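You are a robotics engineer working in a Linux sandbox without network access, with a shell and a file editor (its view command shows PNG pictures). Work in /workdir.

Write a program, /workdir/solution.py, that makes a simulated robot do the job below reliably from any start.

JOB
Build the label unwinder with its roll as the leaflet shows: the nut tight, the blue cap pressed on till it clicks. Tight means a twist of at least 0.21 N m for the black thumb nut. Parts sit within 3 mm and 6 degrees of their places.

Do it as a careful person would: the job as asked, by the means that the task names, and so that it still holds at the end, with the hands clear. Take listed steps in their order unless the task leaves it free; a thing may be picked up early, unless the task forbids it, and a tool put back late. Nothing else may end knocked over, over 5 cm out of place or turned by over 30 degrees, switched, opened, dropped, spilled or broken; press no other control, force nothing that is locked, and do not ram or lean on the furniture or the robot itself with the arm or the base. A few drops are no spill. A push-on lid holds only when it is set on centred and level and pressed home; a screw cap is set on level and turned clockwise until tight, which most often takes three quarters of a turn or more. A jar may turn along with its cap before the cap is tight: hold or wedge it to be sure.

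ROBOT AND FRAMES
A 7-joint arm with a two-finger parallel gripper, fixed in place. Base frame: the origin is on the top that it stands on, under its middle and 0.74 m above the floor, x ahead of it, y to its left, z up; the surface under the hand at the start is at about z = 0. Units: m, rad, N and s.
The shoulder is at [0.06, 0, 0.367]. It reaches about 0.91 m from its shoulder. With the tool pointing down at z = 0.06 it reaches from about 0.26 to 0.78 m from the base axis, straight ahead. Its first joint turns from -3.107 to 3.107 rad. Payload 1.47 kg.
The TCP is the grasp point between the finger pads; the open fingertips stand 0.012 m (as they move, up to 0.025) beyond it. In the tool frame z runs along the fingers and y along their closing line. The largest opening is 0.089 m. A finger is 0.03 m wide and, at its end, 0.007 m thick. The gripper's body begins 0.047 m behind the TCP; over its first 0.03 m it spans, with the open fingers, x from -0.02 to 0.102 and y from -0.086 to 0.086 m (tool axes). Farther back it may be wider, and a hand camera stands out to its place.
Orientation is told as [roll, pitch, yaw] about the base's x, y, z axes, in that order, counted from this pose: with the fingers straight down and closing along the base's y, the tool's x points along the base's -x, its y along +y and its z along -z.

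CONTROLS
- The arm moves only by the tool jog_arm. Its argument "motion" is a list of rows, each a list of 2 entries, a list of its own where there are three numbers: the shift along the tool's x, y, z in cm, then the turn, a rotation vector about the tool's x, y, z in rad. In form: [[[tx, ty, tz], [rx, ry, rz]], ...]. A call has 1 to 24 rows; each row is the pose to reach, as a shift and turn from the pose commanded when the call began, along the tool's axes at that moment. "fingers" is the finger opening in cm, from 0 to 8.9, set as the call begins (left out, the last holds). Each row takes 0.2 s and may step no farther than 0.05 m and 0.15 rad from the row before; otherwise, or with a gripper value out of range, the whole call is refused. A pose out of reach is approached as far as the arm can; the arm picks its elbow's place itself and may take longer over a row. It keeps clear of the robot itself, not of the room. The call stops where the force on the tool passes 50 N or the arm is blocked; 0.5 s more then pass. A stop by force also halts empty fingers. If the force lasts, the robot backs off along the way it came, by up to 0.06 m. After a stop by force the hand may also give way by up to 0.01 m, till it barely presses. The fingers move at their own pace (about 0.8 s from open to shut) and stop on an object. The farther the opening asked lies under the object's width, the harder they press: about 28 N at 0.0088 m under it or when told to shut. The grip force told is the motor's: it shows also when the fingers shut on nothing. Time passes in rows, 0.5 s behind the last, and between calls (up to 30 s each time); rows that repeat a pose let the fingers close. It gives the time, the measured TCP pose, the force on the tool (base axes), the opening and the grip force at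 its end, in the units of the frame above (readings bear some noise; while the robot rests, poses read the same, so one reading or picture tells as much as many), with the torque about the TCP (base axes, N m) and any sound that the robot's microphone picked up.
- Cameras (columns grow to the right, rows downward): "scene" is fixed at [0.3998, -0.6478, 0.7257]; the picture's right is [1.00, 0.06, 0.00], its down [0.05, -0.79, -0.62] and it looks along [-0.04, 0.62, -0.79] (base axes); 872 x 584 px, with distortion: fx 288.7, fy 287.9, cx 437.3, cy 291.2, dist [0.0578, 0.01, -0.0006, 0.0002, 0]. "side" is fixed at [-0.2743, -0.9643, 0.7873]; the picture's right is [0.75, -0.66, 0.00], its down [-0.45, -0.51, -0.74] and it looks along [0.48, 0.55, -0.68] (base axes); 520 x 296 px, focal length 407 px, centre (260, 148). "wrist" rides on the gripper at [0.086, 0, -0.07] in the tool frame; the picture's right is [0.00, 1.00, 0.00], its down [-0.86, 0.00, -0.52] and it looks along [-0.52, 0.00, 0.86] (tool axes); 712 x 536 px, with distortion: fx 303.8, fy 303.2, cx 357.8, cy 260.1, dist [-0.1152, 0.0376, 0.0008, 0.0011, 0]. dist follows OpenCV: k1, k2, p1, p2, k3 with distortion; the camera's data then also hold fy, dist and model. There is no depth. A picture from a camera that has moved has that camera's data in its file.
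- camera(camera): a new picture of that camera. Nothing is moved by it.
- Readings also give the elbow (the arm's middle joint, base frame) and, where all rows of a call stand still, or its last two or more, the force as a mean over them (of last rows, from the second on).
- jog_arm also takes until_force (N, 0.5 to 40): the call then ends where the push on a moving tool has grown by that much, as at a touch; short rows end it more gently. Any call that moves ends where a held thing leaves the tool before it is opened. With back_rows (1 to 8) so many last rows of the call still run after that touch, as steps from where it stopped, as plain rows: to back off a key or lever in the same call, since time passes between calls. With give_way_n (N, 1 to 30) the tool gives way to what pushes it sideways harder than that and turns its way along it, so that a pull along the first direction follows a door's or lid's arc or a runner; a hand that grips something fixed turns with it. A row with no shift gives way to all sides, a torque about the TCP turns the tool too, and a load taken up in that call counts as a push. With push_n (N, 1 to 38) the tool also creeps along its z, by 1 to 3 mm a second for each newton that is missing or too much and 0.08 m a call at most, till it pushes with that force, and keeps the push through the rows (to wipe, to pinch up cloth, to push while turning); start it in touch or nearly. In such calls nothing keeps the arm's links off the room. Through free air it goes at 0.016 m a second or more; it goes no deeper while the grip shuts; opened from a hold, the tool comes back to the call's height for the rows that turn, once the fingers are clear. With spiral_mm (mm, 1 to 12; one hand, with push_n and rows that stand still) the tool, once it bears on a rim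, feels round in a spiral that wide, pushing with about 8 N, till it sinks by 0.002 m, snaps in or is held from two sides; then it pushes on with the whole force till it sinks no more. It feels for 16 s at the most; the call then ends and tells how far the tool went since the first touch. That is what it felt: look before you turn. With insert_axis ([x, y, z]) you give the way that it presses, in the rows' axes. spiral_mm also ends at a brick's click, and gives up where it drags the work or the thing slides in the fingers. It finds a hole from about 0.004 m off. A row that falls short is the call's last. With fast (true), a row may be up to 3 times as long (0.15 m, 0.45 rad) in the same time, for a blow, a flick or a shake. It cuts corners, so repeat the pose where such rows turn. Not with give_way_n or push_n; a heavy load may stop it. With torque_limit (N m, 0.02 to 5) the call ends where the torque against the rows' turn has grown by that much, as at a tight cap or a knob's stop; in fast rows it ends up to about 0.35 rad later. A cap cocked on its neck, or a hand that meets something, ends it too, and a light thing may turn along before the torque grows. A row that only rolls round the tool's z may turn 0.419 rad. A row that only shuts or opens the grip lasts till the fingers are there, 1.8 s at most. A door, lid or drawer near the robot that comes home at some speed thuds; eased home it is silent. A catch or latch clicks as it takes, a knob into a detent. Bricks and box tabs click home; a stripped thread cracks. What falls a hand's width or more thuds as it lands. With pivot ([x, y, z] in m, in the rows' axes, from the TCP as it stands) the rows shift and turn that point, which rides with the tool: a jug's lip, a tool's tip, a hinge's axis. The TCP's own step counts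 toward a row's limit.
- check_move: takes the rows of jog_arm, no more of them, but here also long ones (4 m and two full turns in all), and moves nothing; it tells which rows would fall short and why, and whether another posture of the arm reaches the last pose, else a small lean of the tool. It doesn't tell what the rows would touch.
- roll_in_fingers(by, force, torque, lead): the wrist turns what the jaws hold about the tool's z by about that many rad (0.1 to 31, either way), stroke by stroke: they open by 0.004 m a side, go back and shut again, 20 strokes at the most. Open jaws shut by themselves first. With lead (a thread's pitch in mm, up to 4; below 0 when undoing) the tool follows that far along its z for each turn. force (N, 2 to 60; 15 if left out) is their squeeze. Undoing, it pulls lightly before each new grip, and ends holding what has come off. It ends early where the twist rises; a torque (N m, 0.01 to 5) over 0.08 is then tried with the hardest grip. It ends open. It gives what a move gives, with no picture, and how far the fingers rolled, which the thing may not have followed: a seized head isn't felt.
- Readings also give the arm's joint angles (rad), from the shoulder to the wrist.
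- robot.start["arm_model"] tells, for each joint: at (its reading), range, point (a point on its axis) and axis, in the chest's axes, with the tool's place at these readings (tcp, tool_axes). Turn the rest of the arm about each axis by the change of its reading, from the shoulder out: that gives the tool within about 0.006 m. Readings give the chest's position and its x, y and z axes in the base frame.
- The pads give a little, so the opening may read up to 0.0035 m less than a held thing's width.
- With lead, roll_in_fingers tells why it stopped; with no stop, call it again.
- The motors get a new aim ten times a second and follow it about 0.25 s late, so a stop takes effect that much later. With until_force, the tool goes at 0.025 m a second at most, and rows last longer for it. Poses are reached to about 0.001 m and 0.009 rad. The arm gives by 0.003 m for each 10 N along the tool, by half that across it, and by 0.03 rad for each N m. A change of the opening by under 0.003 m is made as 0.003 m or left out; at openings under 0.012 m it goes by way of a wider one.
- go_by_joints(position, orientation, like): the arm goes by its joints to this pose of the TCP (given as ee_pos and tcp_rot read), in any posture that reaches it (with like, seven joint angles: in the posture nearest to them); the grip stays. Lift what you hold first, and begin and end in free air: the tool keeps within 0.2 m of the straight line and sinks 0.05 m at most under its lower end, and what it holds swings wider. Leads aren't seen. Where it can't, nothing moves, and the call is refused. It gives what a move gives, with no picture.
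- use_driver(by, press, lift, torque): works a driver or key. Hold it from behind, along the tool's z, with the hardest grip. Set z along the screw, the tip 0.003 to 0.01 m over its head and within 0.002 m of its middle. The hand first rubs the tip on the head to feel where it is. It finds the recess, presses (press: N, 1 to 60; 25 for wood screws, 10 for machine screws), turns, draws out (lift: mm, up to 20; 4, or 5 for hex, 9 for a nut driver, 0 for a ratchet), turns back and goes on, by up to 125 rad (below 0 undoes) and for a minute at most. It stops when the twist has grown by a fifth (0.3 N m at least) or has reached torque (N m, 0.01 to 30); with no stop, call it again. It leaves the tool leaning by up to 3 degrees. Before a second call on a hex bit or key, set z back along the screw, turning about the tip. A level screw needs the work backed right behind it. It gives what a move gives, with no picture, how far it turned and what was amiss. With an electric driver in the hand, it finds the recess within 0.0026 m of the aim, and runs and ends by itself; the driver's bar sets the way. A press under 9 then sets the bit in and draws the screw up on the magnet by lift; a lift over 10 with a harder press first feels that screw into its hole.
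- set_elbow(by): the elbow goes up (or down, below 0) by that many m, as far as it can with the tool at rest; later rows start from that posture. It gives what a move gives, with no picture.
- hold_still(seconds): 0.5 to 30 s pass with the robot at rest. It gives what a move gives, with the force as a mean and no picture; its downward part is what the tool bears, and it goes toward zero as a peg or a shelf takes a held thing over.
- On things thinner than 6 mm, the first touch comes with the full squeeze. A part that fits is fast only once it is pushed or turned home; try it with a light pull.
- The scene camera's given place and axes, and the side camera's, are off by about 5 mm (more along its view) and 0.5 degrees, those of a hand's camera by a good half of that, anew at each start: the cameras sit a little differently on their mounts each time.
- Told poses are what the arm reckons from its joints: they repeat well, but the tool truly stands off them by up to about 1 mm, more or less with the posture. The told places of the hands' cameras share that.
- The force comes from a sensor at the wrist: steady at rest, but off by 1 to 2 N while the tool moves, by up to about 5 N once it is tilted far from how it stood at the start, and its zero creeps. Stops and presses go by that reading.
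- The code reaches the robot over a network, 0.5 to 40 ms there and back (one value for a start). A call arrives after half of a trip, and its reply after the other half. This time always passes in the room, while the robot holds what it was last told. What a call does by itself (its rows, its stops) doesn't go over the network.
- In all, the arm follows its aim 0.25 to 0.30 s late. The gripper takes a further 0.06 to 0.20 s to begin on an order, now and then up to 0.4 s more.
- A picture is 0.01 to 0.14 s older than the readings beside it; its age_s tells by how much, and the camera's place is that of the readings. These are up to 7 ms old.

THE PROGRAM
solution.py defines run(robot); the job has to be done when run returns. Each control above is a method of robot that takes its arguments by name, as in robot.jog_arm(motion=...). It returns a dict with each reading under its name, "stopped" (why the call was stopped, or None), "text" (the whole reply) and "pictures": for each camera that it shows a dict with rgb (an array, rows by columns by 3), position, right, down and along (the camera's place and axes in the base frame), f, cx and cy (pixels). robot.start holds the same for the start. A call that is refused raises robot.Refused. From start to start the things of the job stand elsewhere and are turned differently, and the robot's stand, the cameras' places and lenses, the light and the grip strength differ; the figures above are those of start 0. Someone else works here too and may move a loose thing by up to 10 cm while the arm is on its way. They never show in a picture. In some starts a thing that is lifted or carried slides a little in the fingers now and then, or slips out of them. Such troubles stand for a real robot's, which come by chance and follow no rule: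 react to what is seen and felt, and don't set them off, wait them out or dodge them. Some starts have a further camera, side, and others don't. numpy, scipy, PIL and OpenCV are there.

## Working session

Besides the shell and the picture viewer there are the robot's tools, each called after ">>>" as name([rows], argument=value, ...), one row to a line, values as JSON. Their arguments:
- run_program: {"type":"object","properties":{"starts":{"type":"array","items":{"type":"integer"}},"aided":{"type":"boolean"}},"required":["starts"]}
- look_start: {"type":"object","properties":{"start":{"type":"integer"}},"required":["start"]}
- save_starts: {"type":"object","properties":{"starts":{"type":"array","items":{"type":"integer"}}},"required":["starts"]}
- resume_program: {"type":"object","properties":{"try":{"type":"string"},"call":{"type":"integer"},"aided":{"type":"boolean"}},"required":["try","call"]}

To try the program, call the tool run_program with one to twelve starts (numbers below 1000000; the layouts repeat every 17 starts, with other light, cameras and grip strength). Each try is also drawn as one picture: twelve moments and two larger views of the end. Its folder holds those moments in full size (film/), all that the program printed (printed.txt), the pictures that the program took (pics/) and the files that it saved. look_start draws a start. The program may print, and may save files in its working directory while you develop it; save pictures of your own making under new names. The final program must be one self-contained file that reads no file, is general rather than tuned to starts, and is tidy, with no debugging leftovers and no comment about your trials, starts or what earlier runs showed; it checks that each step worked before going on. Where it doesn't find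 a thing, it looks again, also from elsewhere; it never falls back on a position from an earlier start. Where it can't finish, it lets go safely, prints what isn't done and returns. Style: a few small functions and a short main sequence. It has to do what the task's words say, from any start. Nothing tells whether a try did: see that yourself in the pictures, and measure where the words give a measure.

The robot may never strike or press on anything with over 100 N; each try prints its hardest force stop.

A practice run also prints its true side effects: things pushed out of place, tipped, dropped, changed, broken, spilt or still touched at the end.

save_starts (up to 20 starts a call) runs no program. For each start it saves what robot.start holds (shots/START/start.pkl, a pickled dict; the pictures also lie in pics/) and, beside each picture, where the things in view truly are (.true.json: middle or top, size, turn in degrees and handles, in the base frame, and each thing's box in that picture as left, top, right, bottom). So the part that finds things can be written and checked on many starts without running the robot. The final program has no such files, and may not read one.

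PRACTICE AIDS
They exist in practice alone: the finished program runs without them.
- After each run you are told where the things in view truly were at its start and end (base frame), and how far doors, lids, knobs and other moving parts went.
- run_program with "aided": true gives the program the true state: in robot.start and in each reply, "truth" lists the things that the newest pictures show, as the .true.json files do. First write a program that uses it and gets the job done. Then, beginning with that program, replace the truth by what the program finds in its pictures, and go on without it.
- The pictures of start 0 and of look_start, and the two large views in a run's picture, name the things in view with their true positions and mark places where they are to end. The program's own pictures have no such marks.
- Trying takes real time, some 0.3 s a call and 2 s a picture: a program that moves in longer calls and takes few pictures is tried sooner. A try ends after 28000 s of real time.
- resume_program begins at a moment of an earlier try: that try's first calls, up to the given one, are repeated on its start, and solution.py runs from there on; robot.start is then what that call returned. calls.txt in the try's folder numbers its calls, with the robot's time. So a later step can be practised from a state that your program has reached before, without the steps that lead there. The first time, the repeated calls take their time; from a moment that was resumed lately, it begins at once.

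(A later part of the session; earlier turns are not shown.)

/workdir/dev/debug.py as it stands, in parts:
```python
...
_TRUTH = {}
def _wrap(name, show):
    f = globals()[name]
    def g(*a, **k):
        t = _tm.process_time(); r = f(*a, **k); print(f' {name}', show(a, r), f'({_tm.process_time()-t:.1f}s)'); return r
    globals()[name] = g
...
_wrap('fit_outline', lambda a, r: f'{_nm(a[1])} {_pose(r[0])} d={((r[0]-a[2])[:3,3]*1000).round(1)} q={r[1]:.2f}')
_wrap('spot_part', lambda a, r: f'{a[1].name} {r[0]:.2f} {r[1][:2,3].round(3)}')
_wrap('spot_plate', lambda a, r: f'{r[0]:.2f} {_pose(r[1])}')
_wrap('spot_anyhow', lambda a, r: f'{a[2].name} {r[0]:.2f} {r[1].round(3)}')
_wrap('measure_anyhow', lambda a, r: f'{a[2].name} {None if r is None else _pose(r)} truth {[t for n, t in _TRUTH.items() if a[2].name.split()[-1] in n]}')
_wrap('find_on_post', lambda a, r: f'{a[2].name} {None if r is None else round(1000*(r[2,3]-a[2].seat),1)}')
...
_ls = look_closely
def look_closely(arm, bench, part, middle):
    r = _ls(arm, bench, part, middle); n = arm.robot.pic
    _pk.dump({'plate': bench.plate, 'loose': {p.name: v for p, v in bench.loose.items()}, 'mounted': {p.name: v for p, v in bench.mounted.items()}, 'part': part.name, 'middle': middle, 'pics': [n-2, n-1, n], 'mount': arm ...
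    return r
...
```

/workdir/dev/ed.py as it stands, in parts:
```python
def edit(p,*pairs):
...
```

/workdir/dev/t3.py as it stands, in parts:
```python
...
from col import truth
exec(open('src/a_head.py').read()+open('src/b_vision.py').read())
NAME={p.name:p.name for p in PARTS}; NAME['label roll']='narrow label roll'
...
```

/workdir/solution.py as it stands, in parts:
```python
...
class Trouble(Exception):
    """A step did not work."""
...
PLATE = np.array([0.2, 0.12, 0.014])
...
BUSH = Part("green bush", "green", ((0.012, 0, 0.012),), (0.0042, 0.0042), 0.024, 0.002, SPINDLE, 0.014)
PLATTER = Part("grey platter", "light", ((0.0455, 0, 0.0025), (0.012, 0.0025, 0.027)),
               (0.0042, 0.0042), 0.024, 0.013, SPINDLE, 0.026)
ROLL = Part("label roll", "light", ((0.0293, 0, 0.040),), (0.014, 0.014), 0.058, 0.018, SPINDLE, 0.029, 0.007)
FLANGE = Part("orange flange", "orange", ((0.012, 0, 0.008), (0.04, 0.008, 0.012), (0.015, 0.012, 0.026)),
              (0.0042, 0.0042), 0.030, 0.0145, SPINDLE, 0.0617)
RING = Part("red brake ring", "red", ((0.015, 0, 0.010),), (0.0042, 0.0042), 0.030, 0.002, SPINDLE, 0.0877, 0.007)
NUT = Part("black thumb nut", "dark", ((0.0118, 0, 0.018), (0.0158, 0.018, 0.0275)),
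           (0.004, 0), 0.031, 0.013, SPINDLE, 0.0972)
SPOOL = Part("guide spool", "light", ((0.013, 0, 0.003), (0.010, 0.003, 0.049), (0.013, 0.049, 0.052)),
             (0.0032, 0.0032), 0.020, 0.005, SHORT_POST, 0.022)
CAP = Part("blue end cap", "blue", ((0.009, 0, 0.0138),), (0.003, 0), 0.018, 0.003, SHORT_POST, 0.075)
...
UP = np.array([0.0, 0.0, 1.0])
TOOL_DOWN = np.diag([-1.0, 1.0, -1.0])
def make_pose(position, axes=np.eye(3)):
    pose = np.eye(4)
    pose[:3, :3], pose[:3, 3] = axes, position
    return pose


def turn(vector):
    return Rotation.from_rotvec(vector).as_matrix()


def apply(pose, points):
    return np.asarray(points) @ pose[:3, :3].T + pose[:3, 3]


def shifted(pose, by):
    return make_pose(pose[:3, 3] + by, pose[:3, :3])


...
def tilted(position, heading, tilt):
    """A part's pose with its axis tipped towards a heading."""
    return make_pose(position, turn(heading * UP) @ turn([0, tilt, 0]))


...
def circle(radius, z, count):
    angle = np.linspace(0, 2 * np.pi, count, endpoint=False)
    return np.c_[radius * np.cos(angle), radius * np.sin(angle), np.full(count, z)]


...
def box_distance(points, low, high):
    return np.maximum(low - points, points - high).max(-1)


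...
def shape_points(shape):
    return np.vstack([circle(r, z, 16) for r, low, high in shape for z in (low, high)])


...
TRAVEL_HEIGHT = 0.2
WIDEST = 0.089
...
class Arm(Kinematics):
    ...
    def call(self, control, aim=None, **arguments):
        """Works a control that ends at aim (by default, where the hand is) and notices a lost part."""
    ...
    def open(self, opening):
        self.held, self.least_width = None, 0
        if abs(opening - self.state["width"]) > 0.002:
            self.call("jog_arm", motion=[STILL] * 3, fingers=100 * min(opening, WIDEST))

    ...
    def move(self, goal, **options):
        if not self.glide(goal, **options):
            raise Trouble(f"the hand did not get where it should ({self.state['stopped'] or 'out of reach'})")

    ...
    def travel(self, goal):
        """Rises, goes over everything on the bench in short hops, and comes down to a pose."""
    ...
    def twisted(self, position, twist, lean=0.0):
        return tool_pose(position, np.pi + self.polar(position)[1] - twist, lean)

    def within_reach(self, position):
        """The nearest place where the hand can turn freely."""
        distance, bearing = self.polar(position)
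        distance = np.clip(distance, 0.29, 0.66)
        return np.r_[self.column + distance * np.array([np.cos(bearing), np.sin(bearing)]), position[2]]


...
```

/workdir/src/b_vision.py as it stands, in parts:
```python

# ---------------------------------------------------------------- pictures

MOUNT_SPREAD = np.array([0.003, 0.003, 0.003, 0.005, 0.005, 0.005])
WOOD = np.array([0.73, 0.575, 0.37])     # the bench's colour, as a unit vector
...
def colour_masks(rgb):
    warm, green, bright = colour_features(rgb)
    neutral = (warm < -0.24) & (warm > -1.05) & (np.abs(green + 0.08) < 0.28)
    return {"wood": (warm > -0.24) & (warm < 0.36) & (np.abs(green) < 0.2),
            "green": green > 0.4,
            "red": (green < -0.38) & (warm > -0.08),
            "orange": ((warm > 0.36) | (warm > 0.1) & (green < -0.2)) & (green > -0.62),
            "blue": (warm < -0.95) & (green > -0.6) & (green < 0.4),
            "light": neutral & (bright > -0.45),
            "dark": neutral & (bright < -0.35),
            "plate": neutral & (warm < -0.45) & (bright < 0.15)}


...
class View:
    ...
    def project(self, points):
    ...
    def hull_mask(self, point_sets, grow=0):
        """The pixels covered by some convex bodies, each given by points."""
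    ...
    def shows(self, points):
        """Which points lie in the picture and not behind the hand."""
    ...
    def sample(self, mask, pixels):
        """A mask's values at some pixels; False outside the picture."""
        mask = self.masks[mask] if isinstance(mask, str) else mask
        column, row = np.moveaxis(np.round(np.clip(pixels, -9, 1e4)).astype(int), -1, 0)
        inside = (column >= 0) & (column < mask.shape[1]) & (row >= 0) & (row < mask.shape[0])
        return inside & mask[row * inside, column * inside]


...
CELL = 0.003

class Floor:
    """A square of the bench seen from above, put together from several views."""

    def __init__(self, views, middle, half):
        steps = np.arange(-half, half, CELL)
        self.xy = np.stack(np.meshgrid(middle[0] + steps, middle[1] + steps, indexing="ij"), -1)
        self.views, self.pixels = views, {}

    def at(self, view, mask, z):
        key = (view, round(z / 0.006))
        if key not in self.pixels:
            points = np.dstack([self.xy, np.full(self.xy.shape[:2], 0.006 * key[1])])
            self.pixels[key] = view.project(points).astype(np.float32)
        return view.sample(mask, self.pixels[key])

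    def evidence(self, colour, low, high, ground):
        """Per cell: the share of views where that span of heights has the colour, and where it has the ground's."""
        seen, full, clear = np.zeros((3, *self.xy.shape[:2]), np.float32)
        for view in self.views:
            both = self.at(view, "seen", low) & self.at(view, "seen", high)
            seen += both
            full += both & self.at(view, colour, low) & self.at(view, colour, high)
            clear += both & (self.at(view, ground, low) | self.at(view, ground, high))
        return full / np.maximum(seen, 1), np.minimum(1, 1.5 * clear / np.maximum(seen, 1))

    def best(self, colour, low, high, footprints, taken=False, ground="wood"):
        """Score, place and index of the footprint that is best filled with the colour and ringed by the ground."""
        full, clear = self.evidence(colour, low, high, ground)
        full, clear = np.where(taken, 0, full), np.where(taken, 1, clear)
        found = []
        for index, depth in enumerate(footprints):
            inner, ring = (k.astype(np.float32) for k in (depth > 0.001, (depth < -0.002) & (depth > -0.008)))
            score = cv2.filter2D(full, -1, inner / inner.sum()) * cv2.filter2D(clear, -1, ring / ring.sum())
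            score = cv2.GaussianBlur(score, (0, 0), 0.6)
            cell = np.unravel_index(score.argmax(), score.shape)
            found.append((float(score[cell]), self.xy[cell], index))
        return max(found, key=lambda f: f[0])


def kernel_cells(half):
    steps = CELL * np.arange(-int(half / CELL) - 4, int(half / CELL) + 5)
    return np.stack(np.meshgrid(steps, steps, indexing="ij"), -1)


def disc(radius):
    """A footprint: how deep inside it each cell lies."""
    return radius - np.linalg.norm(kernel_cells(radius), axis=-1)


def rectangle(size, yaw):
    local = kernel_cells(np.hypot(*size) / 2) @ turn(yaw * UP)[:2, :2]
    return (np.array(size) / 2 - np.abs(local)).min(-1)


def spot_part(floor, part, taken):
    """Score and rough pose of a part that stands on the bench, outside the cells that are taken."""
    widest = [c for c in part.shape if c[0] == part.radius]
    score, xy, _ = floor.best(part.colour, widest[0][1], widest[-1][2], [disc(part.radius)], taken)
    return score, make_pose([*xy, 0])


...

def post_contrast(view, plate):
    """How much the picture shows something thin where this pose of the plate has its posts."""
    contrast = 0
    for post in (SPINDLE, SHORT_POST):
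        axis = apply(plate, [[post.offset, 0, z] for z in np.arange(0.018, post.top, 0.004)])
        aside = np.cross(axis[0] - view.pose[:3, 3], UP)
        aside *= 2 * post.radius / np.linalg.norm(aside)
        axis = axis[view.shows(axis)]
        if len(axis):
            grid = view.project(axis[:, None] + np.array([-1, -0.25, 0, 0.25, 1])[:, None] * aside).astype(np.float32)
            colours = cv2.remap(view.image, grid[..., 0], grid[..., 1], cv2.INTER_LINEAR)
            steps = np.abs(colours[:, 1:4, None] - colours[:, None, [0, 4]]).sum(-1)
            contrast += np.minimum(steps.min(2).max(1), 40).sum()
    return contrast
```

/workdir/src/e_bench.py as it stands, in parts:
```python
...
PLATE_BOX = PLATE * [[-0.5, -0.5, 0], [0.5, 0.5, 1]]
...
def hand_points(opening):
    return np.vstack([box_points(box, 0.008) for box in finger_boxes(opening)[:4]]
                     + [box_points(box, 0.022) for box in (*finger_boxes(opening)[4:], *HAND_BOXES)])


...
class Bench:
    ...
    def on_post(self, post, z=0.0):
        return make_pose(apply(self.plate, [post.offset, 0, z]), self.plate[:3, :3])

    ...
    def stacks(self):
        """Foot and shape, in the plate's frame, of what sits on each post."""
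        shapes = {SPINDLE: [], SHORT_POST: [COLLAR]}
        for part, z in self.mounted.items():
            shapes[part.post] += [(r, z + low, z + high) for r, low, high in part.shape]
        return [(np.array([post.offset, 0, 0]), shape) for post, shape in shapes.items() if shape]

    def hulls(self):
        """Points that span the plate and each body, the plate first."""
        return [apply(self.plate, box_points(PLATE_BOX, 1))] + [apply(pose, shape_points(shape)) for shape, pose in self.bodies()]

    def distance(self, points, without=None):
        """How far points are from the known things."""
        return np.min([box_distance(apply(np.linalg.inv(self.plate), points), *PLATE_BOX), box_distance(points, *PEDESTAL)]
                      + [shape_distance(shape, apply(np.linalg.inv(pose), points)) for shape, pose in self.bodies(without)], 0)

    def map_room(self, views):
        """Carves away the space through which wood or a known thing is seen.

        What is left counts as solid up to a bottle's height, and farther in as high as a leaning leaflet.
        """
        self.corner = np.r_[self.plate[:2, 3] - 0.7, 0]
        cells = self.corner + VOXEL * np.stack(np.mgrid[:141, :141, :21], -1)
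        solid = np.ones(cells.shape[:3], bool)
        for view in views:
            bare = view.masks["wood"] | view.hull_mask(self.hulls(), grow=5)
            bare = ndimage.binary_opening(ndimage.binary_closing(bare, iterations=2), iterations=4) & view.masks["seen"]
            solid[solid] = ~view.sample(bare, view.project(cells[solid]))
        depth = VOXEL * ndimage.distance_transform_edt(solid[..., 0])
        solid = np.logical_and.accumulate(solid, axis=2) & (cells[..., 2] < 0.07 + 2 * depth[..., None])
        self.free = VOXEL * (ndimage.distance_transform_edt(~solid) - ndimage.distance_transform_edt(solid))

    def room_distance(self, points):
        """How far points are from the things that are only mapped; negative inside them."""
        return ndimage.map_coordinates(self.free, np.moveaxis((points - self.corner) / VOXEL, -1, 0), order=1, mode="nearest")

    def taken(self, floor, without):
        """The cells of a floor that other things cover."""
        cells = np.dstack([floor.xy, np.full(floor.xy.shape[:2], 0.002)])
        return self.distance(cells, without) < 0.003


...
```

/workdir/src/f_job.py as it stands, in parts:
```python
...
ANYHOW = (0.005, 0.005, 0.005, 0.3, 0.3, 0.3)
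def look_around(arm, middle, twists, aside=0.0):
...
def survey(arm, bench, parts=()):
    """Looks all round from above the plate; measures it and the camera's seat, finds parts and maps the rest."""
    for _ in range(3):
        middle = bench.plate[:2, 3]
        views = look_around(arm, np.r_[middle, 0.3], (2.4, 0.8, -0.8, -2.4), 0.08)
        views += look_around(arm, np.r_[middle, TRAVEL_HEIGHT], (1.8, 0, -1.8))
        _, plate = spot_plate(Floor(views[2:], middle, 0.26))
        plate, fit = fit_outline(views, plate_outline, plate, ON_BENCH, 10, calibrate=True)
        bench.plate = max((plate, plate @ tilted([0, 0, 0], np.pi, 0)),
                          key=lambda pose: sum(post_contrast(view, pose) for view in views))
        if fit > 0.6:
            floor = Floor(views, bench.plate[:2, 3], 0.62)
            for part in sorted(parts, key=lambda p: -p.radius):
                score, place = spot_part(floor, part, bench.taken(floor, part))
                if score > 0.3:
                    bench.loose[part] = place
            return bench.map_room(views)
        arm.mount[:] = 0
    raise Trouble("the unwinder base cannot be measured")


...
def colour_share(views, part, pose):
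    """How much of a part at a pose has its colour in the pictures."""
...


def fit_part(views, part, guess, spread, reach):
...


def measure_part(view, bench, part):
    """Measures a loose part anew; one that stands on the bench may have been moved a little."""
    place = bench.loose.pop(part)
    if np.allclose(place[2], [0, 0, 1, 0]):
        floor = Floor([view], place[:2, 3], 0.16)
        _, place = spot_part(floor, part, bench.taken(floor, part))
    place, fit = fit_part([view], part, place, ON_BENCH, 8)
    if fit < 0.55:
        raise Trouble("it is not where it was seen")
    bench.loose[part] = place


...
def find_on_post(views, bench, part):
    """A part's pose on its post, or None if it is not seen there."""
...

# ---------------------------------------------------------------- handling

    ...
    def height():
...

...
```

>>> run_program(starts=[13,21,11,0], aided=true)

```text
start 13: the program ran to its end; ended at 350 s after 240 calls; force stops 5, the hardest at 53 N; side effects: none; picture: runs/015_start13/film.png
truly, at the start (base frame, m): unwinder base middle [0.489, 0.102, 0.055], turned -134.0 degrees; green bush middle [0.351, 0.116, 0.006], turned 19.0 degrees; grey platter middle [0.706, 0.158, 0.014], turned 75.0 degrees; narrow label roll middle [0.237, 0.18, 0.02], turned -77.0 degrees; orange flange middle [0.592, -0.004, 0.013], turned 176.0 degrees; red brake ring middle [0.256, 0.021, 0.005], turned 153.0 degrees; guide spool middle [0.443, 0.207, 0.026], turned 124.0 degrees; black thumb nut middle [0.407, -0.113, 0.015], turned -165.0 degrees; blue end cap middle [0.356, 0.011, 0.009], turned 138.0 degrees; pink bottle middle [0.665, 0.382, 0.044], turned -85.0 degrees; unwinder leaflet middle [0.696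, -0.152, 0.133], turned -137.0 degrees; green bottle middle [0.714, 0.332, 0.044], turned -10.0 degrees
truly, at the end (base frame, m): unwinder base middle [0.489, 0.102, 0.055], turned -134.0 degrees; green bush middle [0.513, 0.127, 0.02], turned -4.0 degrees; grey platter middle [0.707, 0.159, 0.014], turned 70.0 degrees; narrow label roll middle [0.237, 0.18, 0.02], turned -77.0 degrees; orange flange middle [0.592, -0.004, 0.013], turned 176.0 degrees; red brake ring middle [0.256, 0.021, 0.005], turned 153.0 degrees; guide spool middle [0.443, 0.207, 0.026], turned 124.0 degrees; black thumb nut middle [0.407, -0.113, 0.015], turned -165.0 degrees; blue end cap middle [0.356, 0.011, 0.009], turned 138.0 degrees
Trouble with the grey platter: the fingers hold nothing.
Trouble with the grey platter: the arm was stopped (the force on the tool passed its limit at 50 N (the readings are from after the stop); the commanded pose is now the measured one).
Trouble with the grey platter: the hand did not get where it should (stopped in row 1: the force on the tool passed its limit at 52 N (the readings are from after the stop); the commanded pose is now 
Trouble with the grey platter: the hand did not get where it should (stopped in row 1: the force on the tool passed its limit at 53 N (the readings are from after the stop); the commanded pose is now 
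Trouble with the grey platter: the arm was stopped (the force on the tool passed its limit at 50 N (the readings are from after the stop); the commanded pose is now the measured one).
Trouble with the grey platter: the hand did not get where it should (stopped in row 1: the force on the tool passed its limit at 52 N (the readings are from after the stop); the commanded pose is now 
Not done: the grey platter could not be put on

start 21: the program ran to its end; ended at 513 s after 235 calls; force stops 0; side effects: none; picture: runs/015_start21/film.png
truly, at the start (base frame, m): unwinder base middle [0.267, -0.254, 0.055], turned -94.0 degrees; green bush middle [0.243, -0.072, 0.006], turned -93.0 degrees; grey platter middle [0.387, -0.059, 0.014], turned -25.0 degrees; narrow label roll middle [0.483, -0.466, 0.02], turned 89.0 degrees; orange flange middle [0.408, -0.242, 0.013], turned -122.0 degrees; red brake ring middle [0.11, -0.449, 0.005], turned 37.0 degrees; guide spool middle [0.283, -0.498, 0.026], turned -68.0 degrees; black thumb nut middle [0.097, -0.245, 0.015], turned 165.0 degrees; blue end cap middle [0.157, -0.281, 0.009], turned 113.0 degrees; unwinder leaflet middle [0.6, -0.204, 0.133], turned -87.0 degrees
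truly, at the end (base frame, m): unwinder base middle [0.267, -0.254, 0.055], turned -94.0 degrees; green bush middle [0.27, -0.22, 0.02], turned -91.0 degrees; grey platter middle [0.27, -0.219, 0.04], turned 2.0 degrees; narrow label roll middle [0.27, -0.219, 0.05], turned 179.0 degrees; orange flange middle [0.27, -0.219, 0.075], turned -66.0 degrees; red brake ring middle [0.27, -0.22, 0.093], turned -175.0 degrees; guide spool middle [0.262, -0.329, 0.048], turned -10.0 degrees; black thumb nut middle [0.27, -0.219, 0.112], turned -148.0 degrees; blue end cap middle [0.262, -0.329, 0.084], turned -165.0 degrees; unwinder leaflet middle [0.6, -0.204, 0.133], turned -87.0 degrees; green bottle middle [0.27, 0.04, 0.044], turned 35.0 degrees; pink bottle middle [0.2, 0.04, 0.044], turned -40.0 degrees
solution.py:1105: RuntimeWarning: invalid value encountered in arccos
  axes = turn(np.cross(axis, UP) / np.sinc(np.arccos(axis[2]) / np.pi)) @ turn(heading * UP) @ TOOL_DOWN
Trouble with the red brake ring: the fingers hold nothing.
Trouble with the red brake ring: the fingers hold nothing.
The nut bears a twist of 0.30 N m.
The cap has clicked.

start 11: the program ran to its end; ended at 417 s after 183 calls; force stops 0; side effects: none; picture: runs/015_start11/film.png
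truly, at the start (base frame, m): unwinder base middle [0.211, -0.357, 0.055], turned -18.0 degrees; green bush middle [0.396, -0.1, 0.006], turned -166.0 degrees; grey platter middle [0.251, -0.176, 0.014], turned 138.0 degrees; narrow label roll middle [0.09, -0.65, 0.02], turned -92.0 degrees; orange flange middle [0.419, -0.342, 0.013], turned -62.0 degrees; red brake ring middle [0.27, -0.546, 0.005], turned 157.0 degrees; guide spool middle [0.338, -0.574, 0.026], turned 140.0 degrees; black thumb nut middle [0.273, -0.488, 0.015], turned -48.0 degrees; blue end cap middle [0.25, -0.605, 0.009], turned -145.0 degrees; unwinder leaflet middle [0.615, -0.359, 0.133], turned -90.0 degrees
truly, at the end (base frame, m): unwinder base middle [0.211, -0.357, 0.055], turned -18.0 degrees; green bush middle [0.178, -0.346, 0.02], turned 104.0 degrees; grey platter middle [0.177, -0.346, 0.04], turned 73.0 degrees; narrow label roll middle [0.178, -0.346, 0.05], turned -111.0 degrees; orange flange middle [0.178, -0.345, 0.075], turned -107.0 degrees; red brake ring middle [0.177, -0.346, 0.093], turned 119.0 degrees; guide spool middle [0.282, -0.38, 0.048], turned 93.0 degrees; black thumb nut middle [0.177, -0.346, 0.112], turned -89.0 degrees; blue end cap middle [0.282, -0.38, 0.084], turned 179.0 degrees; unwinder leaflet middle [0.615, -0.359, 0.133], turned -90.0 degrees; green bottle middle [0.27, -0.01, 0.044], turned 35.0 degrees; pink bottle middle [0.2, -0.01, 0.044], turned -40.0 degrees
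The nut bears a twist of 0.39 N m.
The cap has clicked.

start 0: the program ran to its end; ended at 475 s after 209 calls; force stops 0; side effects: none; picture: runs/015_start0/film.png
truly, at the start (base frame, m): unwinder base middle [0.26, -0.45, 0.055], turned -90.0 degrees; green bush middle [0.429, -0.527, 0.006], turned -171.0 degrees; grey platter middle [0.256, -0.212, 0.014], turned 70.0 degrees; narrow label roll middle [0.354, -0.608, 0.02], turned -87.0 degrees; orange flange middle [0.094, -0.392, 0.013], turned -77.0 degrees; red brake ring middle [0.448, -0.693, 0.005], turned 156.0 degrees; guide spool middle [0.158, -0.675, 0.026], turned -83.0 degrees; black thumb nut middle [0.402, -0.366, 0.015], turned 85.0 degrees; blue end cap middle [0.404, -0.421, 0.009], turned 110.0 degrees
truly, at the end (base frame, m): unwinder base middle [0.26, -0.45, 0.055], turned -90.0 degrees; green bush middle [0.26, -0.414, 0.02], turned -30.0 degrees; grey platter middle [0.26, -0.415, 0.04], turned 104.0 degrees; narrow label roll middle [0.26, -0.415, 0.05], turned -36.0 degrees; orange flange middle [0.26, -0.415, 0.075], turned -5.0 degrees; red brake ring middle [0.26, -0.415, 0.093], turned 1.0 degrees; guide spool middle [0.261, -0.525, 0.048], turned -3.0 degrees; black thumb nut middle [0.26, -0.415, 0.112], turned 119.0 degrees; blue end cap middle [0.26, -0.525, 0.084], turned 177.0 degrees; unwinder leaflet middle [0.582, -0.374, 0.133], turned -88.0 degrees; green bottle middle [0.27, -0.11, 0.044], turned 35.0 degrees; pink bottle middle [0.2, -0.11, 0.044], turned -40.0 degrees
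Trouble with the red brake ring: the fingers hold nothing.
The nut bears a twist of 0.35 N m.
The cap has clicked.
```

```bash
cd /workdir; W=150 ./lg 015_start13 36 84 | awk '/ fit grey/{c++; if(c>3) next} !/ fit grey/{c=0} {print}' | cut -c1-150
```

```text
 #36 {m: 5} t=54.9 p=[0.7059,0.1582,0.0784] r=[-0.004,0.0,-2.9] F=[0.1,0.2,0.5] w=0.042 g=0.1 
 #37 pic 13 wrist
 spot_part grey platter 0.63 [0.705 0.157] 
 fit grey platter [705.8 158.5 0. ] yaw -0.0 d=[0.8 1.2 0. ] q=0.99 
 #38 {m: 1} t=55.8 p=[0.7056,0.1583,0.0785] r=[-0.004,0.0,-2.9] F=[-0.1,0.1,0.1] w=0.042 g=0.0 
 #39 {m: 9,until_force: 8} t=58.2 p=[0.706,0.1592,0.0385] r=[-0.004,0.0,-2.9] F=[-0.4,0.4,0.0] w=0.042 g=0.1 
 #40 {m: 4,fingers: 1.4000} t=60.0 p=[0.7056,0.158,0.0383] r=[-0.004,0.0,-2.9] F=[-0.5,-0.3,-0.2] w=0.024 g=21.5 
 #41 {m: 2,until_force: 7} t=61.1 p=[0.7068,0.1585,0.0535] r=[-0.004,0.005,-2.901] F=[0.1,0.0,2.0] w=0.0168 g=2.0 
 #42 {m: 6} t=61.7 p=[0.7058,0.1587,0.0563] r=[-0.003,0.0,-2.901] F=[-0.4,0.4,0.0] w=0.0139 g=0.1 stopped in row 1: the held thing left the tool; the 
Trouble with the grey platter: the fingers hold nothing.
 #43 {m: 3,fingers: 4.1999} t=63.3 p=[0.7058,0.1587,0.0562] r=[-0.003,0.0,-2.901] F=[-0.2,0.2,0.1] w=0.042 g=0.1 
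 #44 {m: 6} t=65.1 p=[0.7052,0.1585,0.1999] r=[-0.003,0.0,-2.901] F=[-0.5,-0.2,-0.1] w=0.042 g=0.3 
 #45 {m: 3,fingers: 8.9} t=66.8 p=[0.7053,0.1585,0.1999] r=[-0.003,0.0,-2.901] F=[-0.4,0.3,-0.1] w=0.0888 g=0.1 
 #46 go_by {} t=69.9 p=[0.6663,0.1659,0.2002] r=[0.0,-0.002,1.41] F=[-0.4,0.1,0.3] w=0.0888 g=0.0 
 #47 pic 14 wrist
 #48 go_by {} t=73.0 p=[0.7094,0.1186,0.2001] r=[0.0,-0.002,-2.966] F=[-0.3,0.3,0.1] w=0.0888 g=0.0 
 #49 pic 15 wrist
 #50 go_by {} t=76.0 p=[0.6972,0.1727,0.2] r=[0.0,-0.003,-0.873] F=[-0.3,0.1,0.1] w=0.0888 g=0.1 
 #51 pic 16 wrist
 spot_anyhow grey platter 0.66 [0.699 0.162 0.048] 
 spot_anyhow grey platter 0.66 [0.7 0.163 0.048] 
 fit grey platter [706.5 159.4 7.4] tilt 7.5 yaw 2.1 d=[ 6.2 -3.1 -27.1] q=0.58 
 fit grey platter [701.6 151.4 45.9] tilt 93.3 yaw -104.7 d=[ 1.3 2.4 -2.1] q=0.31 
 fit grey platter [702.9 158.8 33.4] tilt 31.4 yaw 92.1 d=[ 2.6 3. -2.9] q=0.23 
 measure_anyhow grey platter None truth [{name: grey platter,centre: [0.707,0.159,0.014],size: [0.09,0.09,0.028],yaw: 70.0,tilt: 0,foot_top_z: [0.0,0.
 spot_anyhow grey platter 0.63 [0.972 0.261 0.042] 
 #52 go_by {} t=79.9 p=[0.6918,0.1911,0.3] r=[-0.002,-0.002,-0.846] F=[-0.4,0.0,0.0] w=0.0888 g=0.1 
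 #53 pic 17 wrist
 #54 go_by {} t=83.7 p=[0.7017,0.1539,0.2995] r=[0.0,0.0,-2.903] F=[-0.1,-0.1,0.2] w=0.0888 g=0.0 
 #55 pic 18 wrist
 #56 go_by {} t=86.8 p=[0.6914,0.1928,0.2996] r=[0.0,0.0,1.436] F=[0.0,0.2,-0.1] w=0.0888 g=0.1 
 #57 pic 19 wrist
 spot_anyhow grey platter 0.64 [1.021 0.271 0.006] 
 fit grey platter [1039.3 273.8 9. ] tilt 155.4 yaw 179.8 d=[ 18. 3.3 -10.5] q=0.31 
 fit grey platter [1021.2 284.7 3.9] tilt 74.6 yaw -68.5 d=[ 5.1 1.8 -2.1] q=0.33 
 fit grey platter [1039.6 273.2 -1.8] tilt 121.8 yaw 17.1 d=[ 7. -0.1 -14.6] q=0.32 
 measure_anyhow grey platter None truth [{name: grey platter,centre: [0.707,0.159,0.014],size: [0.09,0.09,0.028],yaw: 70.0,tilt: 0,foot_top_z: [0.0,0.
 spot_anyhow grey platter 0.60 [ 0.603 -0.112 0.03 ] 
 #58 go_by {} t=90.6 p=[0.6313,0.0525,0.2994] r=[0.003,0.002,1.237] F=[-0.5,0.2,0.2] w=0.0888 g=0.0 
 #59 go_by {} t=91.7 p=[0.5711,-0.0874,0.3006] r=[0.002,-0.005,0.972] F=[-0.4,0.0,0.0] w=0.0888 g=0.1 
 #60 pic 20 wrist
 #61 go_by {} t=94.8 p=[0.5957,-0.1498,0.3002] r=[0.004,-0.002,2.864] F=[-0.3,0.1,-0.1] w=0.0888 g=0.1 
 #62 pic 21 wrist
 #63 go_by {} t=98.6 p=[0.6421,-0.1027,0.2998] r=[0.0,-0.004,-1.314] F=[-0.3,0.2,-0.3] w=0.0888 g=0.1 
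 #64 pic 22 wrist
 spot_anyhow grey platter 0.56 [ 0.619 -0.128 0.048] 
 fit grey platter [ 631.9 -132.5 48.2] tilt 88.4 yaw 161.1 d=[0.1 1.2 0.2] q=0.32 
 fit grey platter [ 627.4 -135. 38.3] tilt 60.7 yaw 138.8 d=[-0.7 1.2 -2.9] q=0.30 
 fit grey platter [ 617. -140.8 35.3] tilt 86.1 yaw 87.0 d=[ -2.3 1.2 -12.7] q=0.28 
 measure_anyhow grey platter None truth [{name: grey platter,centre: [0.707,0.159,0.014],size: [0.09,0.09,0.028],yaw: 70.0,tilt: 0,foot_top_z: [0.0,0.
 #65 go_by {} t=101.7 p=[0.6764,0.0027,0.2999] r=[0.002,0.002,-1.138] F=[-0.4,0.2,-0.2] w=0.0888 g=0.0 
 #66 go_by {} t=102.8 p=[0.7107,0.1074,0.3002] r=[-0.002,0.002,-0.979] F=[-0.4,0.3,-0.1] w=0.0888 g=0.1 
 #67 pic 23 wrist
 #68 go_by {} t=106.7 p=[0.7176,0.0577,0.3001] r=[-0.002,0.002,-3.049] F=[-0.4,0.1,-0.2] w=0.0888 g=0.2 
 #69 pic 24 wrist
 #70 go_by {} t=109.8 p=[0.7107,0.1101,0.2999] r=[-0.001,0.0,1.305] F=[-0.4,0.2,-0.1] w=0.0888 g=0.1 
 #71 pic 25 wrist
 spot_anyhow grey platter 0.78 [0.968 0.369 0.036] 
 #72 go_by {} t=111.5 p=[0.6663,0.2599,0.2992] r=[0.002,-0.002,1.544] F=[-0.1,0.5,-0.2] w=0.0888 g=0.0 
 #73 pic 26 wrist
 #74 go_by {} t=114.5 p=[0.681,0.2236,0.2993] r=[0.002,-0.002,-2.794] F=[-0.3,0.4,-0.1] w=0.0888 g=0.0 
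 #75 pic 27 wrist
 #76 go_by {} t=117.6 p=[0.667,0.2585,0.2999] r=[0.0,-0.002,-0.738] F=[-0.2,0.2,-0.1] w=0.0888 g=0.1 
 #77 pic 28 wrist
 spot_anyhow grey platter 0.51 [1.017 0.319 0.048] 
 fit grey platter [1024.4 314. 56. ] tilt 94.3 yaw -24.9 d=[-4.7 0.2 8. ] q=0.33 
 fit grey platter [1011.8 311.3 64.4] tilt 122.2 yaw -68.8 d=[-8.9 3.2 9.7] q=0.27 
 fit grey platter [1032.1 315.3 44.7] tilt 124.2 yaw -41.7 d=[ 6.8 4. -10.1] q=0.27 
 measure_anyhow grey platter None truth [{name: grey platter,centre: [0.707,0.159,0.014],size: [0.09,0.09,0.028],yaw: 70.0,tilt: 0,foot_top_z: [0.0,0.
 spot_anyhow grey platter 0.57 [1.037 0.288 0.006] 
 #78 go_by {} t=120.2 p=[0.6894,0.1968,0.3005] r=[0.0,-0.002,-0.84] F=[-0.5,0.3,0.3] w=0.0888 g=0.0 
 #79 pic 29 wrist
 #80 go_by {} t=123.3 p=[0.7,0.1613,0.2997] r=[0.0,-0.002,-2.894] F=[-0.2,0.3,0.2] w=0.0888 g=0.0 
 #81 pic 30 wrist
 #82 go_by {} t=126.3 p=[0.6898,0.1971,0.2998] r=[0.0,-0.002,1.447] F=[-0.4,0.0,0.2] w=0.0888 g=0.2 
 #83 pic 31 wrist
 spot_anyhow grey platter 0.45 [1.017 0.268 0.006] 
 fit grey platter [1022.9 282.6 -20.2] tilt 55.2 yaw -53.7 d=[ 13. 5. -19.4] q=0.51 
 fit grey platter [1039.5 271.9 -0. ] tilt 150.8 yaw 2.8 d=[ 16.2 3.8 -17.7] q=0.40 
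 fit grey platter [1025. 280.5 2.4] tilt 84.3 yaw -66.7 d=[13.6 -0.1 -3.6] q=0.32 
 measure_anyhow grey platter None truth [{name: grey platter,centre: [0.707,0.159,0.014],size: [0.09,0.09,0.028],yaw: 70.0,tilt: 0,foot_top_z: [0.0,0.
 spot_anyhow grey platter 0.53 [ 0.611 -0.168 0.006] 
 #84 go_by {} t=129.3 p=[0.6343,0.0276,0.2999] r=[0.002,-0.003,1.189] F=[-0.2,0.0,0.2] w=0.0888 g=0.1 
```

View /workdir/runs/015_start13/film.png

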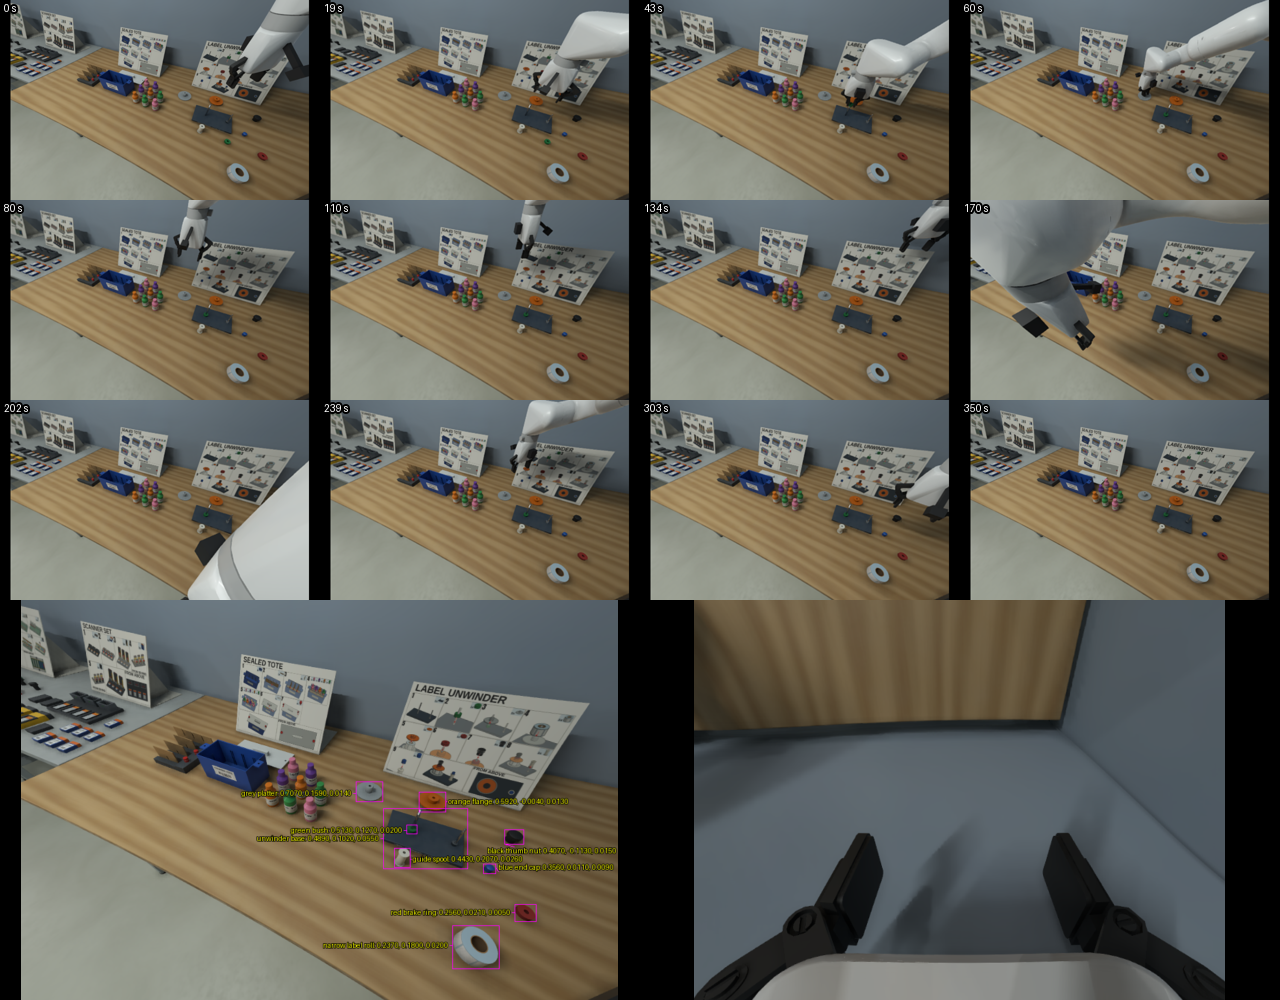

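```bash
cd /workdir; python3 - <<'E'
exec(open('/workdir/dev/ed.py').read())
edit('src/b_vision.py',
(("class Floor:","def kernel_cells"),'''class Floor:
    """A square of the bench seen from above, put together from several views; ground gives its height."""

    def __init__(self, views, middle, half, ground=None):
        steps = np.arange(-half, half, CELL)
        self.cells = np.stack(np.meshgrid(middle[0] + steps, middle[1] + steps, [0.0], indexing="ij"), -1)[:, :, 0]
        if ground:
            self.cells[..., 2] = ground(self.cells)
        self.views, self.pixels = views, {}

    def at(self, view, mask, z):
        key = (view, round(z / 0.006))
        if key not in self.pixels:
            self.pixels[key] = view.project(self.cells + 0.006 * key[1] * UP).astype(np.float32)
        return view.sample(mask, self.pixels[key])

    def evidence(self, colour, low, high):
        """Per cell: the share of views where that span of heights has the colour, and where the ground shows."""
        seen, full, clear = np.zeros((3, *self.cells.shape[:2]), np.float32)
        for view in self.views:
            both = self.at(view, "seen", low) & self.at(view, "seen", high)
            seen += both
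            full += both & self.at(view, colour, low) & self.at(view, colour, high)
            clear += both & (self.at(view, "ground", low) | self.at(view, "ground", high))
        return full / np.maximum(seen, 1), np.minimum(1, 1.5 * clear / np.maximum(seen, 1))

    def best(self, colour, low, high, footprints, taken=False):
        """Score, place and index of the footprint that is best filled with the colour and ringed by ground."""
        full, clear = self.evidence(colour, low, high)
        full, clear = np.where(taken, 0, full), np.where(taken, 1, clear)
        found = []
        for index, depth in enumerate(footprints):
            inner, ring = (k.astype(np.float32) for k in (depth > 0.001, (depth < -0.002) & (depth > -0.008)))
            score = cv2.filter2D(full, -1, inner / inner.sum()) * cv2.filter2D(clear, -1, ring / ring.sum())
            score = cv2.GaussianBlur(score, (0, 0), 0.6)
            cell = np.unravel_index(score.argmax(), score.shape)
            found.append((float(score[cell]), self.cells[cell], index))
        return max(found, key=lambda f: f[0])


'''),
(("def spot_part","def post_contrast"),'''def spot_standing(floor, part, taken):
    """Score and rough place of a part that stands on the ground, outside the cells that are taken."""
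    widest = [c for c in part.shape if c[0] == part.radius]
    return floor.best(part.colour, widest[0][1], widest[-1][2], [disc(part.radius)], taken)[:2]


def spot_lying(floor, part, taken):
    footprints = [rectangle((part.height, 2 * part.radius), yaw) for yaw in np.arange(0, np.pi, np.pi / 8)]
    return floor.best(part.colour, part.radius, part.radius, footprints, taken)[:2]


def spot_plate(floor):
    """Score and rough pose of the base plate, up to half a turn."""
    yaws = np.arange(0, np.pi, np.pi / 45)
    score, place, index = floor.best("plate", 0.008, PLATE[2], [rectangle(PLATE[:2], yaw) for yaw in yaws])
    return score, tilted(place, yaws[index], 0)


'''),
('return {"wood": (warm','return {"ground": (warm'))
edit('src/e_bench.py',
('view.masks["wood"]','view.masks["ground"]'),
(('    def taken(','\n\n# ------'),'''    def ground(self, points):
        """The height of the bench, the plate or its stacks under some points."""
        local = apply(np.linalg.inv(self.plate), points) * [1, 1, 0]
        return np.max([PLATE[2] * (box_distance(local, *PLATE_BOX) <= 0)] + [
            high * (np.linalg.norm(local - foot, axis=-1) < r) for foot, shape in self.stacks() for r, _, high in shape], 0)

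    def taken(self, floor):
        """The cells of a floor that known things cover."""
        return self.distance(floor.cells + 0.004 * UP) < 0.003

    def in_the_open(self, place):
        """The nearest place, towards the plate, over which the hand has room to turn."""
        places = np.linspace([*place[:2], 0.18], self.plate[:3, 3] + 0.18 * UP, 30)
        return places[np.argmax(np.minimum(self.room_distance(places), 0.19)), :2]
'''),
('    def distance(self, points, without=None):','    def distance(self, points, without=None):'),
)
edit('src/f_job.py',
('''                score, place = spot_part(floor, part, bench.taken(floor, part))
                if score > 0.3:
                    bench.loose[part] = place
''','''                score, place = spot_standing(floor, part, bench.taken(floor))
                if score > 0.3:
                    bench.loose[part] = make_pose(place)
'''),
('            floor = Floor(views, bench.plate[:2, 3], 0.62)\n','            floor = Floor(views, bench.plate[:2, 3], 0.62)\n            bench.loose = {part: pose for part, pose in bench.loose.items() if part not in parts}\n'),
('        _, place = spot_part(floor, part, bench.taken(floor, part))\n','        place = make_pose(spot_standing(floor, part, bench.taken(floor))[1])\n'),
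(('def look_closely','# ---------------------------------------------------------------- handling'),'''def look_closely(arm, bench, part, place):
    """Views of a place from three sides, in which the base counts as ground."""
    views = look_around(arm, np.r_[bench.in_the_open(place), TRAVEL_HEIGHT], (2, 0, -2), 0.04)
    for view in views:
        plate = view.hull_mask(bench.hulls()[:1], grow=1)
        if plate.any():
            view.masks[part.colour] &= ~plate | (np.abs(np.log((view.image + 4) / (np.median(view.image[plate], 0) + 4))).max(2) > 0.3)
        view.masks["ground"] |= view.hull_mask(bench.hulls(), grow=3) & ~view.masks[part.colour]
    return views


def spot_anyhow(views, bench, part, middle, half, refuted=()):
    """Score and rough place of a part that stands or lies on the bench or on the base."""
    floor = Floor(views, middle, half, bench.ground)
    taken = bench.taken(floor)
    for place in refuted:
        taken |= np.linalg.norm((floor.cells - place)[..., :2], axis=2) < part.radius + 0.005
    return max((spot(floor, part, taken) for spot in (spot_standing, spot_lying)), key=lambda found: found[0])


def resting(pose, part, height):
    return shifted(pose, (height - apply(pose, shape_points(part.shape))[:, 2].min()) * UP)


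def measure_anyhow(views, bench, part, near):
    """The pose of a part that lies in any way near a place, or None."""
    _, place = spot_anyhow(views, bench, part, near, 0.04 + part.radius)
    guesses = [resting(tilted(place, heading, tilt) @ make_pose(-part.height / 2 * UP), part, place[2])
               for tilt in np.pi / 6 * np.arange(4 if part.reversible else 7)
               for heading in np.linspace(0, 2 * np.pi, 1 + int(15 * np.sin(tilt)), endpoint=False)]
    guesses.sort(key=lambda guess: -colour_share(views, part, guess) - (abs(guess[2, 2]) > 0.99))
    pose, fit = max((fit_part(views, part, guess, ANYHOW, 8) for guess in guesses[:20]), key=lambda found: found[1])
    if part.reversible and pose[2, 2] < 0:
        pose = pose @ tilted(part.height * UP, 0, np.pi)
    if pose[2, 2] > 0.99:
        pose = make_pose(pose[:3, 3])
    points = apply(pose, shape_points(part.shape))
    gap = np.minimum(points[:, 2], bench.distance(points)).min()
    return shifted(pose, -gap * UP) if fit > 0.55 and abs(gap) < 0.006 else None


def search(arm, bench, part):
    """A lost part's pose: it is looked for near the hand, on its post, and then all over the bench."""
    arm.open(WIDEST)
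    here, refuted = arm.pose[:3, 3], []
    tour = bench.plate[:3, 3] + np.vstack([np.zeros(3), circle(0.3, 0, 5)])
    for middle in [here, *sorted(tour, key=lambda place: np.linalg.norm(place - here))]:
        views = look_closely(arm, bench, part, middle)
        pose = find_on_post(views, bench, part) if np.linalg.norm((middle - bench.plate[:3, 3])[:2]) < 0.2 else None
        for _ in range(3):
            score, place = spot_anyhow(views, bench, part, middle, 0.3, refuted)
            if pose is not None or score < 0.3:
                break
            near = np.linalg.norm((place - middle)[:2]) < 0.08
            pose = measure_anyhow(views if near else look_closely(arm, bench, part, place), bench, part, place)
            refuted.append(place)
        if pose is not None:
            return pose
    raise Trouble("it is nowhere to be seen")


'''),
('''    axes = turn(np.cross(axis, UP) / np.sinc(np.arccos(axis[2]) / np.pi)) @ turn(heading * UP) @ TOOL_DOWN
''','''    axes = turn(np.cross(axis, UP)) @ turn(heading * UP) @ TOOL_DOWN
'''),
)
edit('dev/debug.py',("_wrap('spot_part', lambda a, r: f'{a[1].name} {r[0]:.2f} {r[1][:2,3].round(3)}')","_wrap('spot_standing', lambda a, r: f'{a[1].name} {r[0]:.2f} {r[1].round(3)}')\n_wrap('spot_lying', lambda a, r: f'{a[1].name} {r[0]:.2f} {r[1].round(3)}')"),
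("_wrap('spot_anyhow', lambda a, r: f'{a[2].name} {r[0]:.2f} {r[1].round(3)}')\n",""),
("truth {[t for n, t in _TRUTH.items() if a[2].name.split()[-1] in n]}","truth {[(t[\"centre\"], t[\"tilt\"], t[\"yaw\"]) for n, t in _TRUTH.items() if a[2].name.split()[-1] in n]} mid {None if r is None else apply(r, a[2].height/2*UP).round(4)}"),
("'mount': arm.mount}","'mount': arm.mount, 'truth': dict(_TRUTH)}"))
E
cat > dev/drop.py <<'E'

# ---- deliberate drops
_aim = aim_at_post; _dropped = set(); _rng = [None]
def aim_at_post(arm, bench, part):
    if _rng[0] is None: _rng[0] = np.random.default_rng(int(abs(bench.plate[0, 3]) * 1e6) + SEED)
    rng = _rng[0]
    if part in _dropped or part not in DROP: return _aim(arm, bench, part)
    _dropped.add(part)
    share = rng.choice([0.1, 0.3, 0.5, 0.8, 0.9])
    xy = (1 - share) * arm.pose[:2, 3] + share * bench.on_post(part.post)[:2, 3]
    lean = 0 if part in (PLATTER, FLANGE) else rng.uniform(-1.3, -0.6)
    goal = arm.twisted(arm.within_reach(np.r_[xy, 0.19]), rng.uniform(-0.5, 0.5), lean)
    arm.travel(goal)
    for z in np.arange(LOW, 0.19, 0.02):
        g = shifted(goal, (z - 0.19) * UP); pts = np.vstack([apply(g, hand_points(0.089)), apply(g @ arm.held, shape_points(part.shape))])
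        if min(bench.distance(pts).min(), bench.room_distance(pts).min(), pts[:, 2].min()) > 0.01: arm.move(g); break
    arm.open(0.089); arm.call('hold_still', seconds=1)
    print(f'DROP {part.name} lean {lean:.2f} at {arm.state["ee_pos"]}')
    raise Trouble('dropped')
E
cat > mk <<'E'
#!/bin/bash
cd /workdir; cat src/[a-z]_*.py > solution.py
[ "$1" = final ] || cat dev/debug.py >> solution.py
[ "$1" = drop ] && { cat dev/drop.py; echo "SEED = ${2:-0}; LOW = ${3:-0.05}; DROP = (${4:-BUSH, PLATTER, ROLL, FLANGE, RING, NUT, SPOOL, CAP},)"; } >> solution.py
python3 -m py_compile solution.py; wc -l solution.py
E
./mk drop 0 0.05; W=150 ./lg 015_start21 | grep -A3 "fingers: 1.0}" | head -5
```

```text
1353 solution.py
 #205 {m: 4,fingers: 1.0} t=466.8 p=[0.2829,-0.4982,0.0304] r=[0.002,0.0,1.995] F=[-0.2,0.2,0.2] w=0.0219 g=27.0 
 #206 {m: 2,until_force: 7} t=467.8 p=[0.2829,-0.4973,0.0423] r=[0.002,-0.002,1.995] F=[-0.4,0.1,0.0] w=0.0219 g=27.4 
 #207 {m: 7} t=469.9 p=[0.2835,-0.4983,0.2005] r=[0.002,0.0,1.995] F=[-0.2,0.0,-0.1] w=0.0219 g=27.7 
 #208 go_by {} t=471.7 p=[0.2626,-0.3296,0.2003] r=[0.0,0.003,3.023] F=[-0.1,0.1,0.1] w=0.0219 g=27.1 
```

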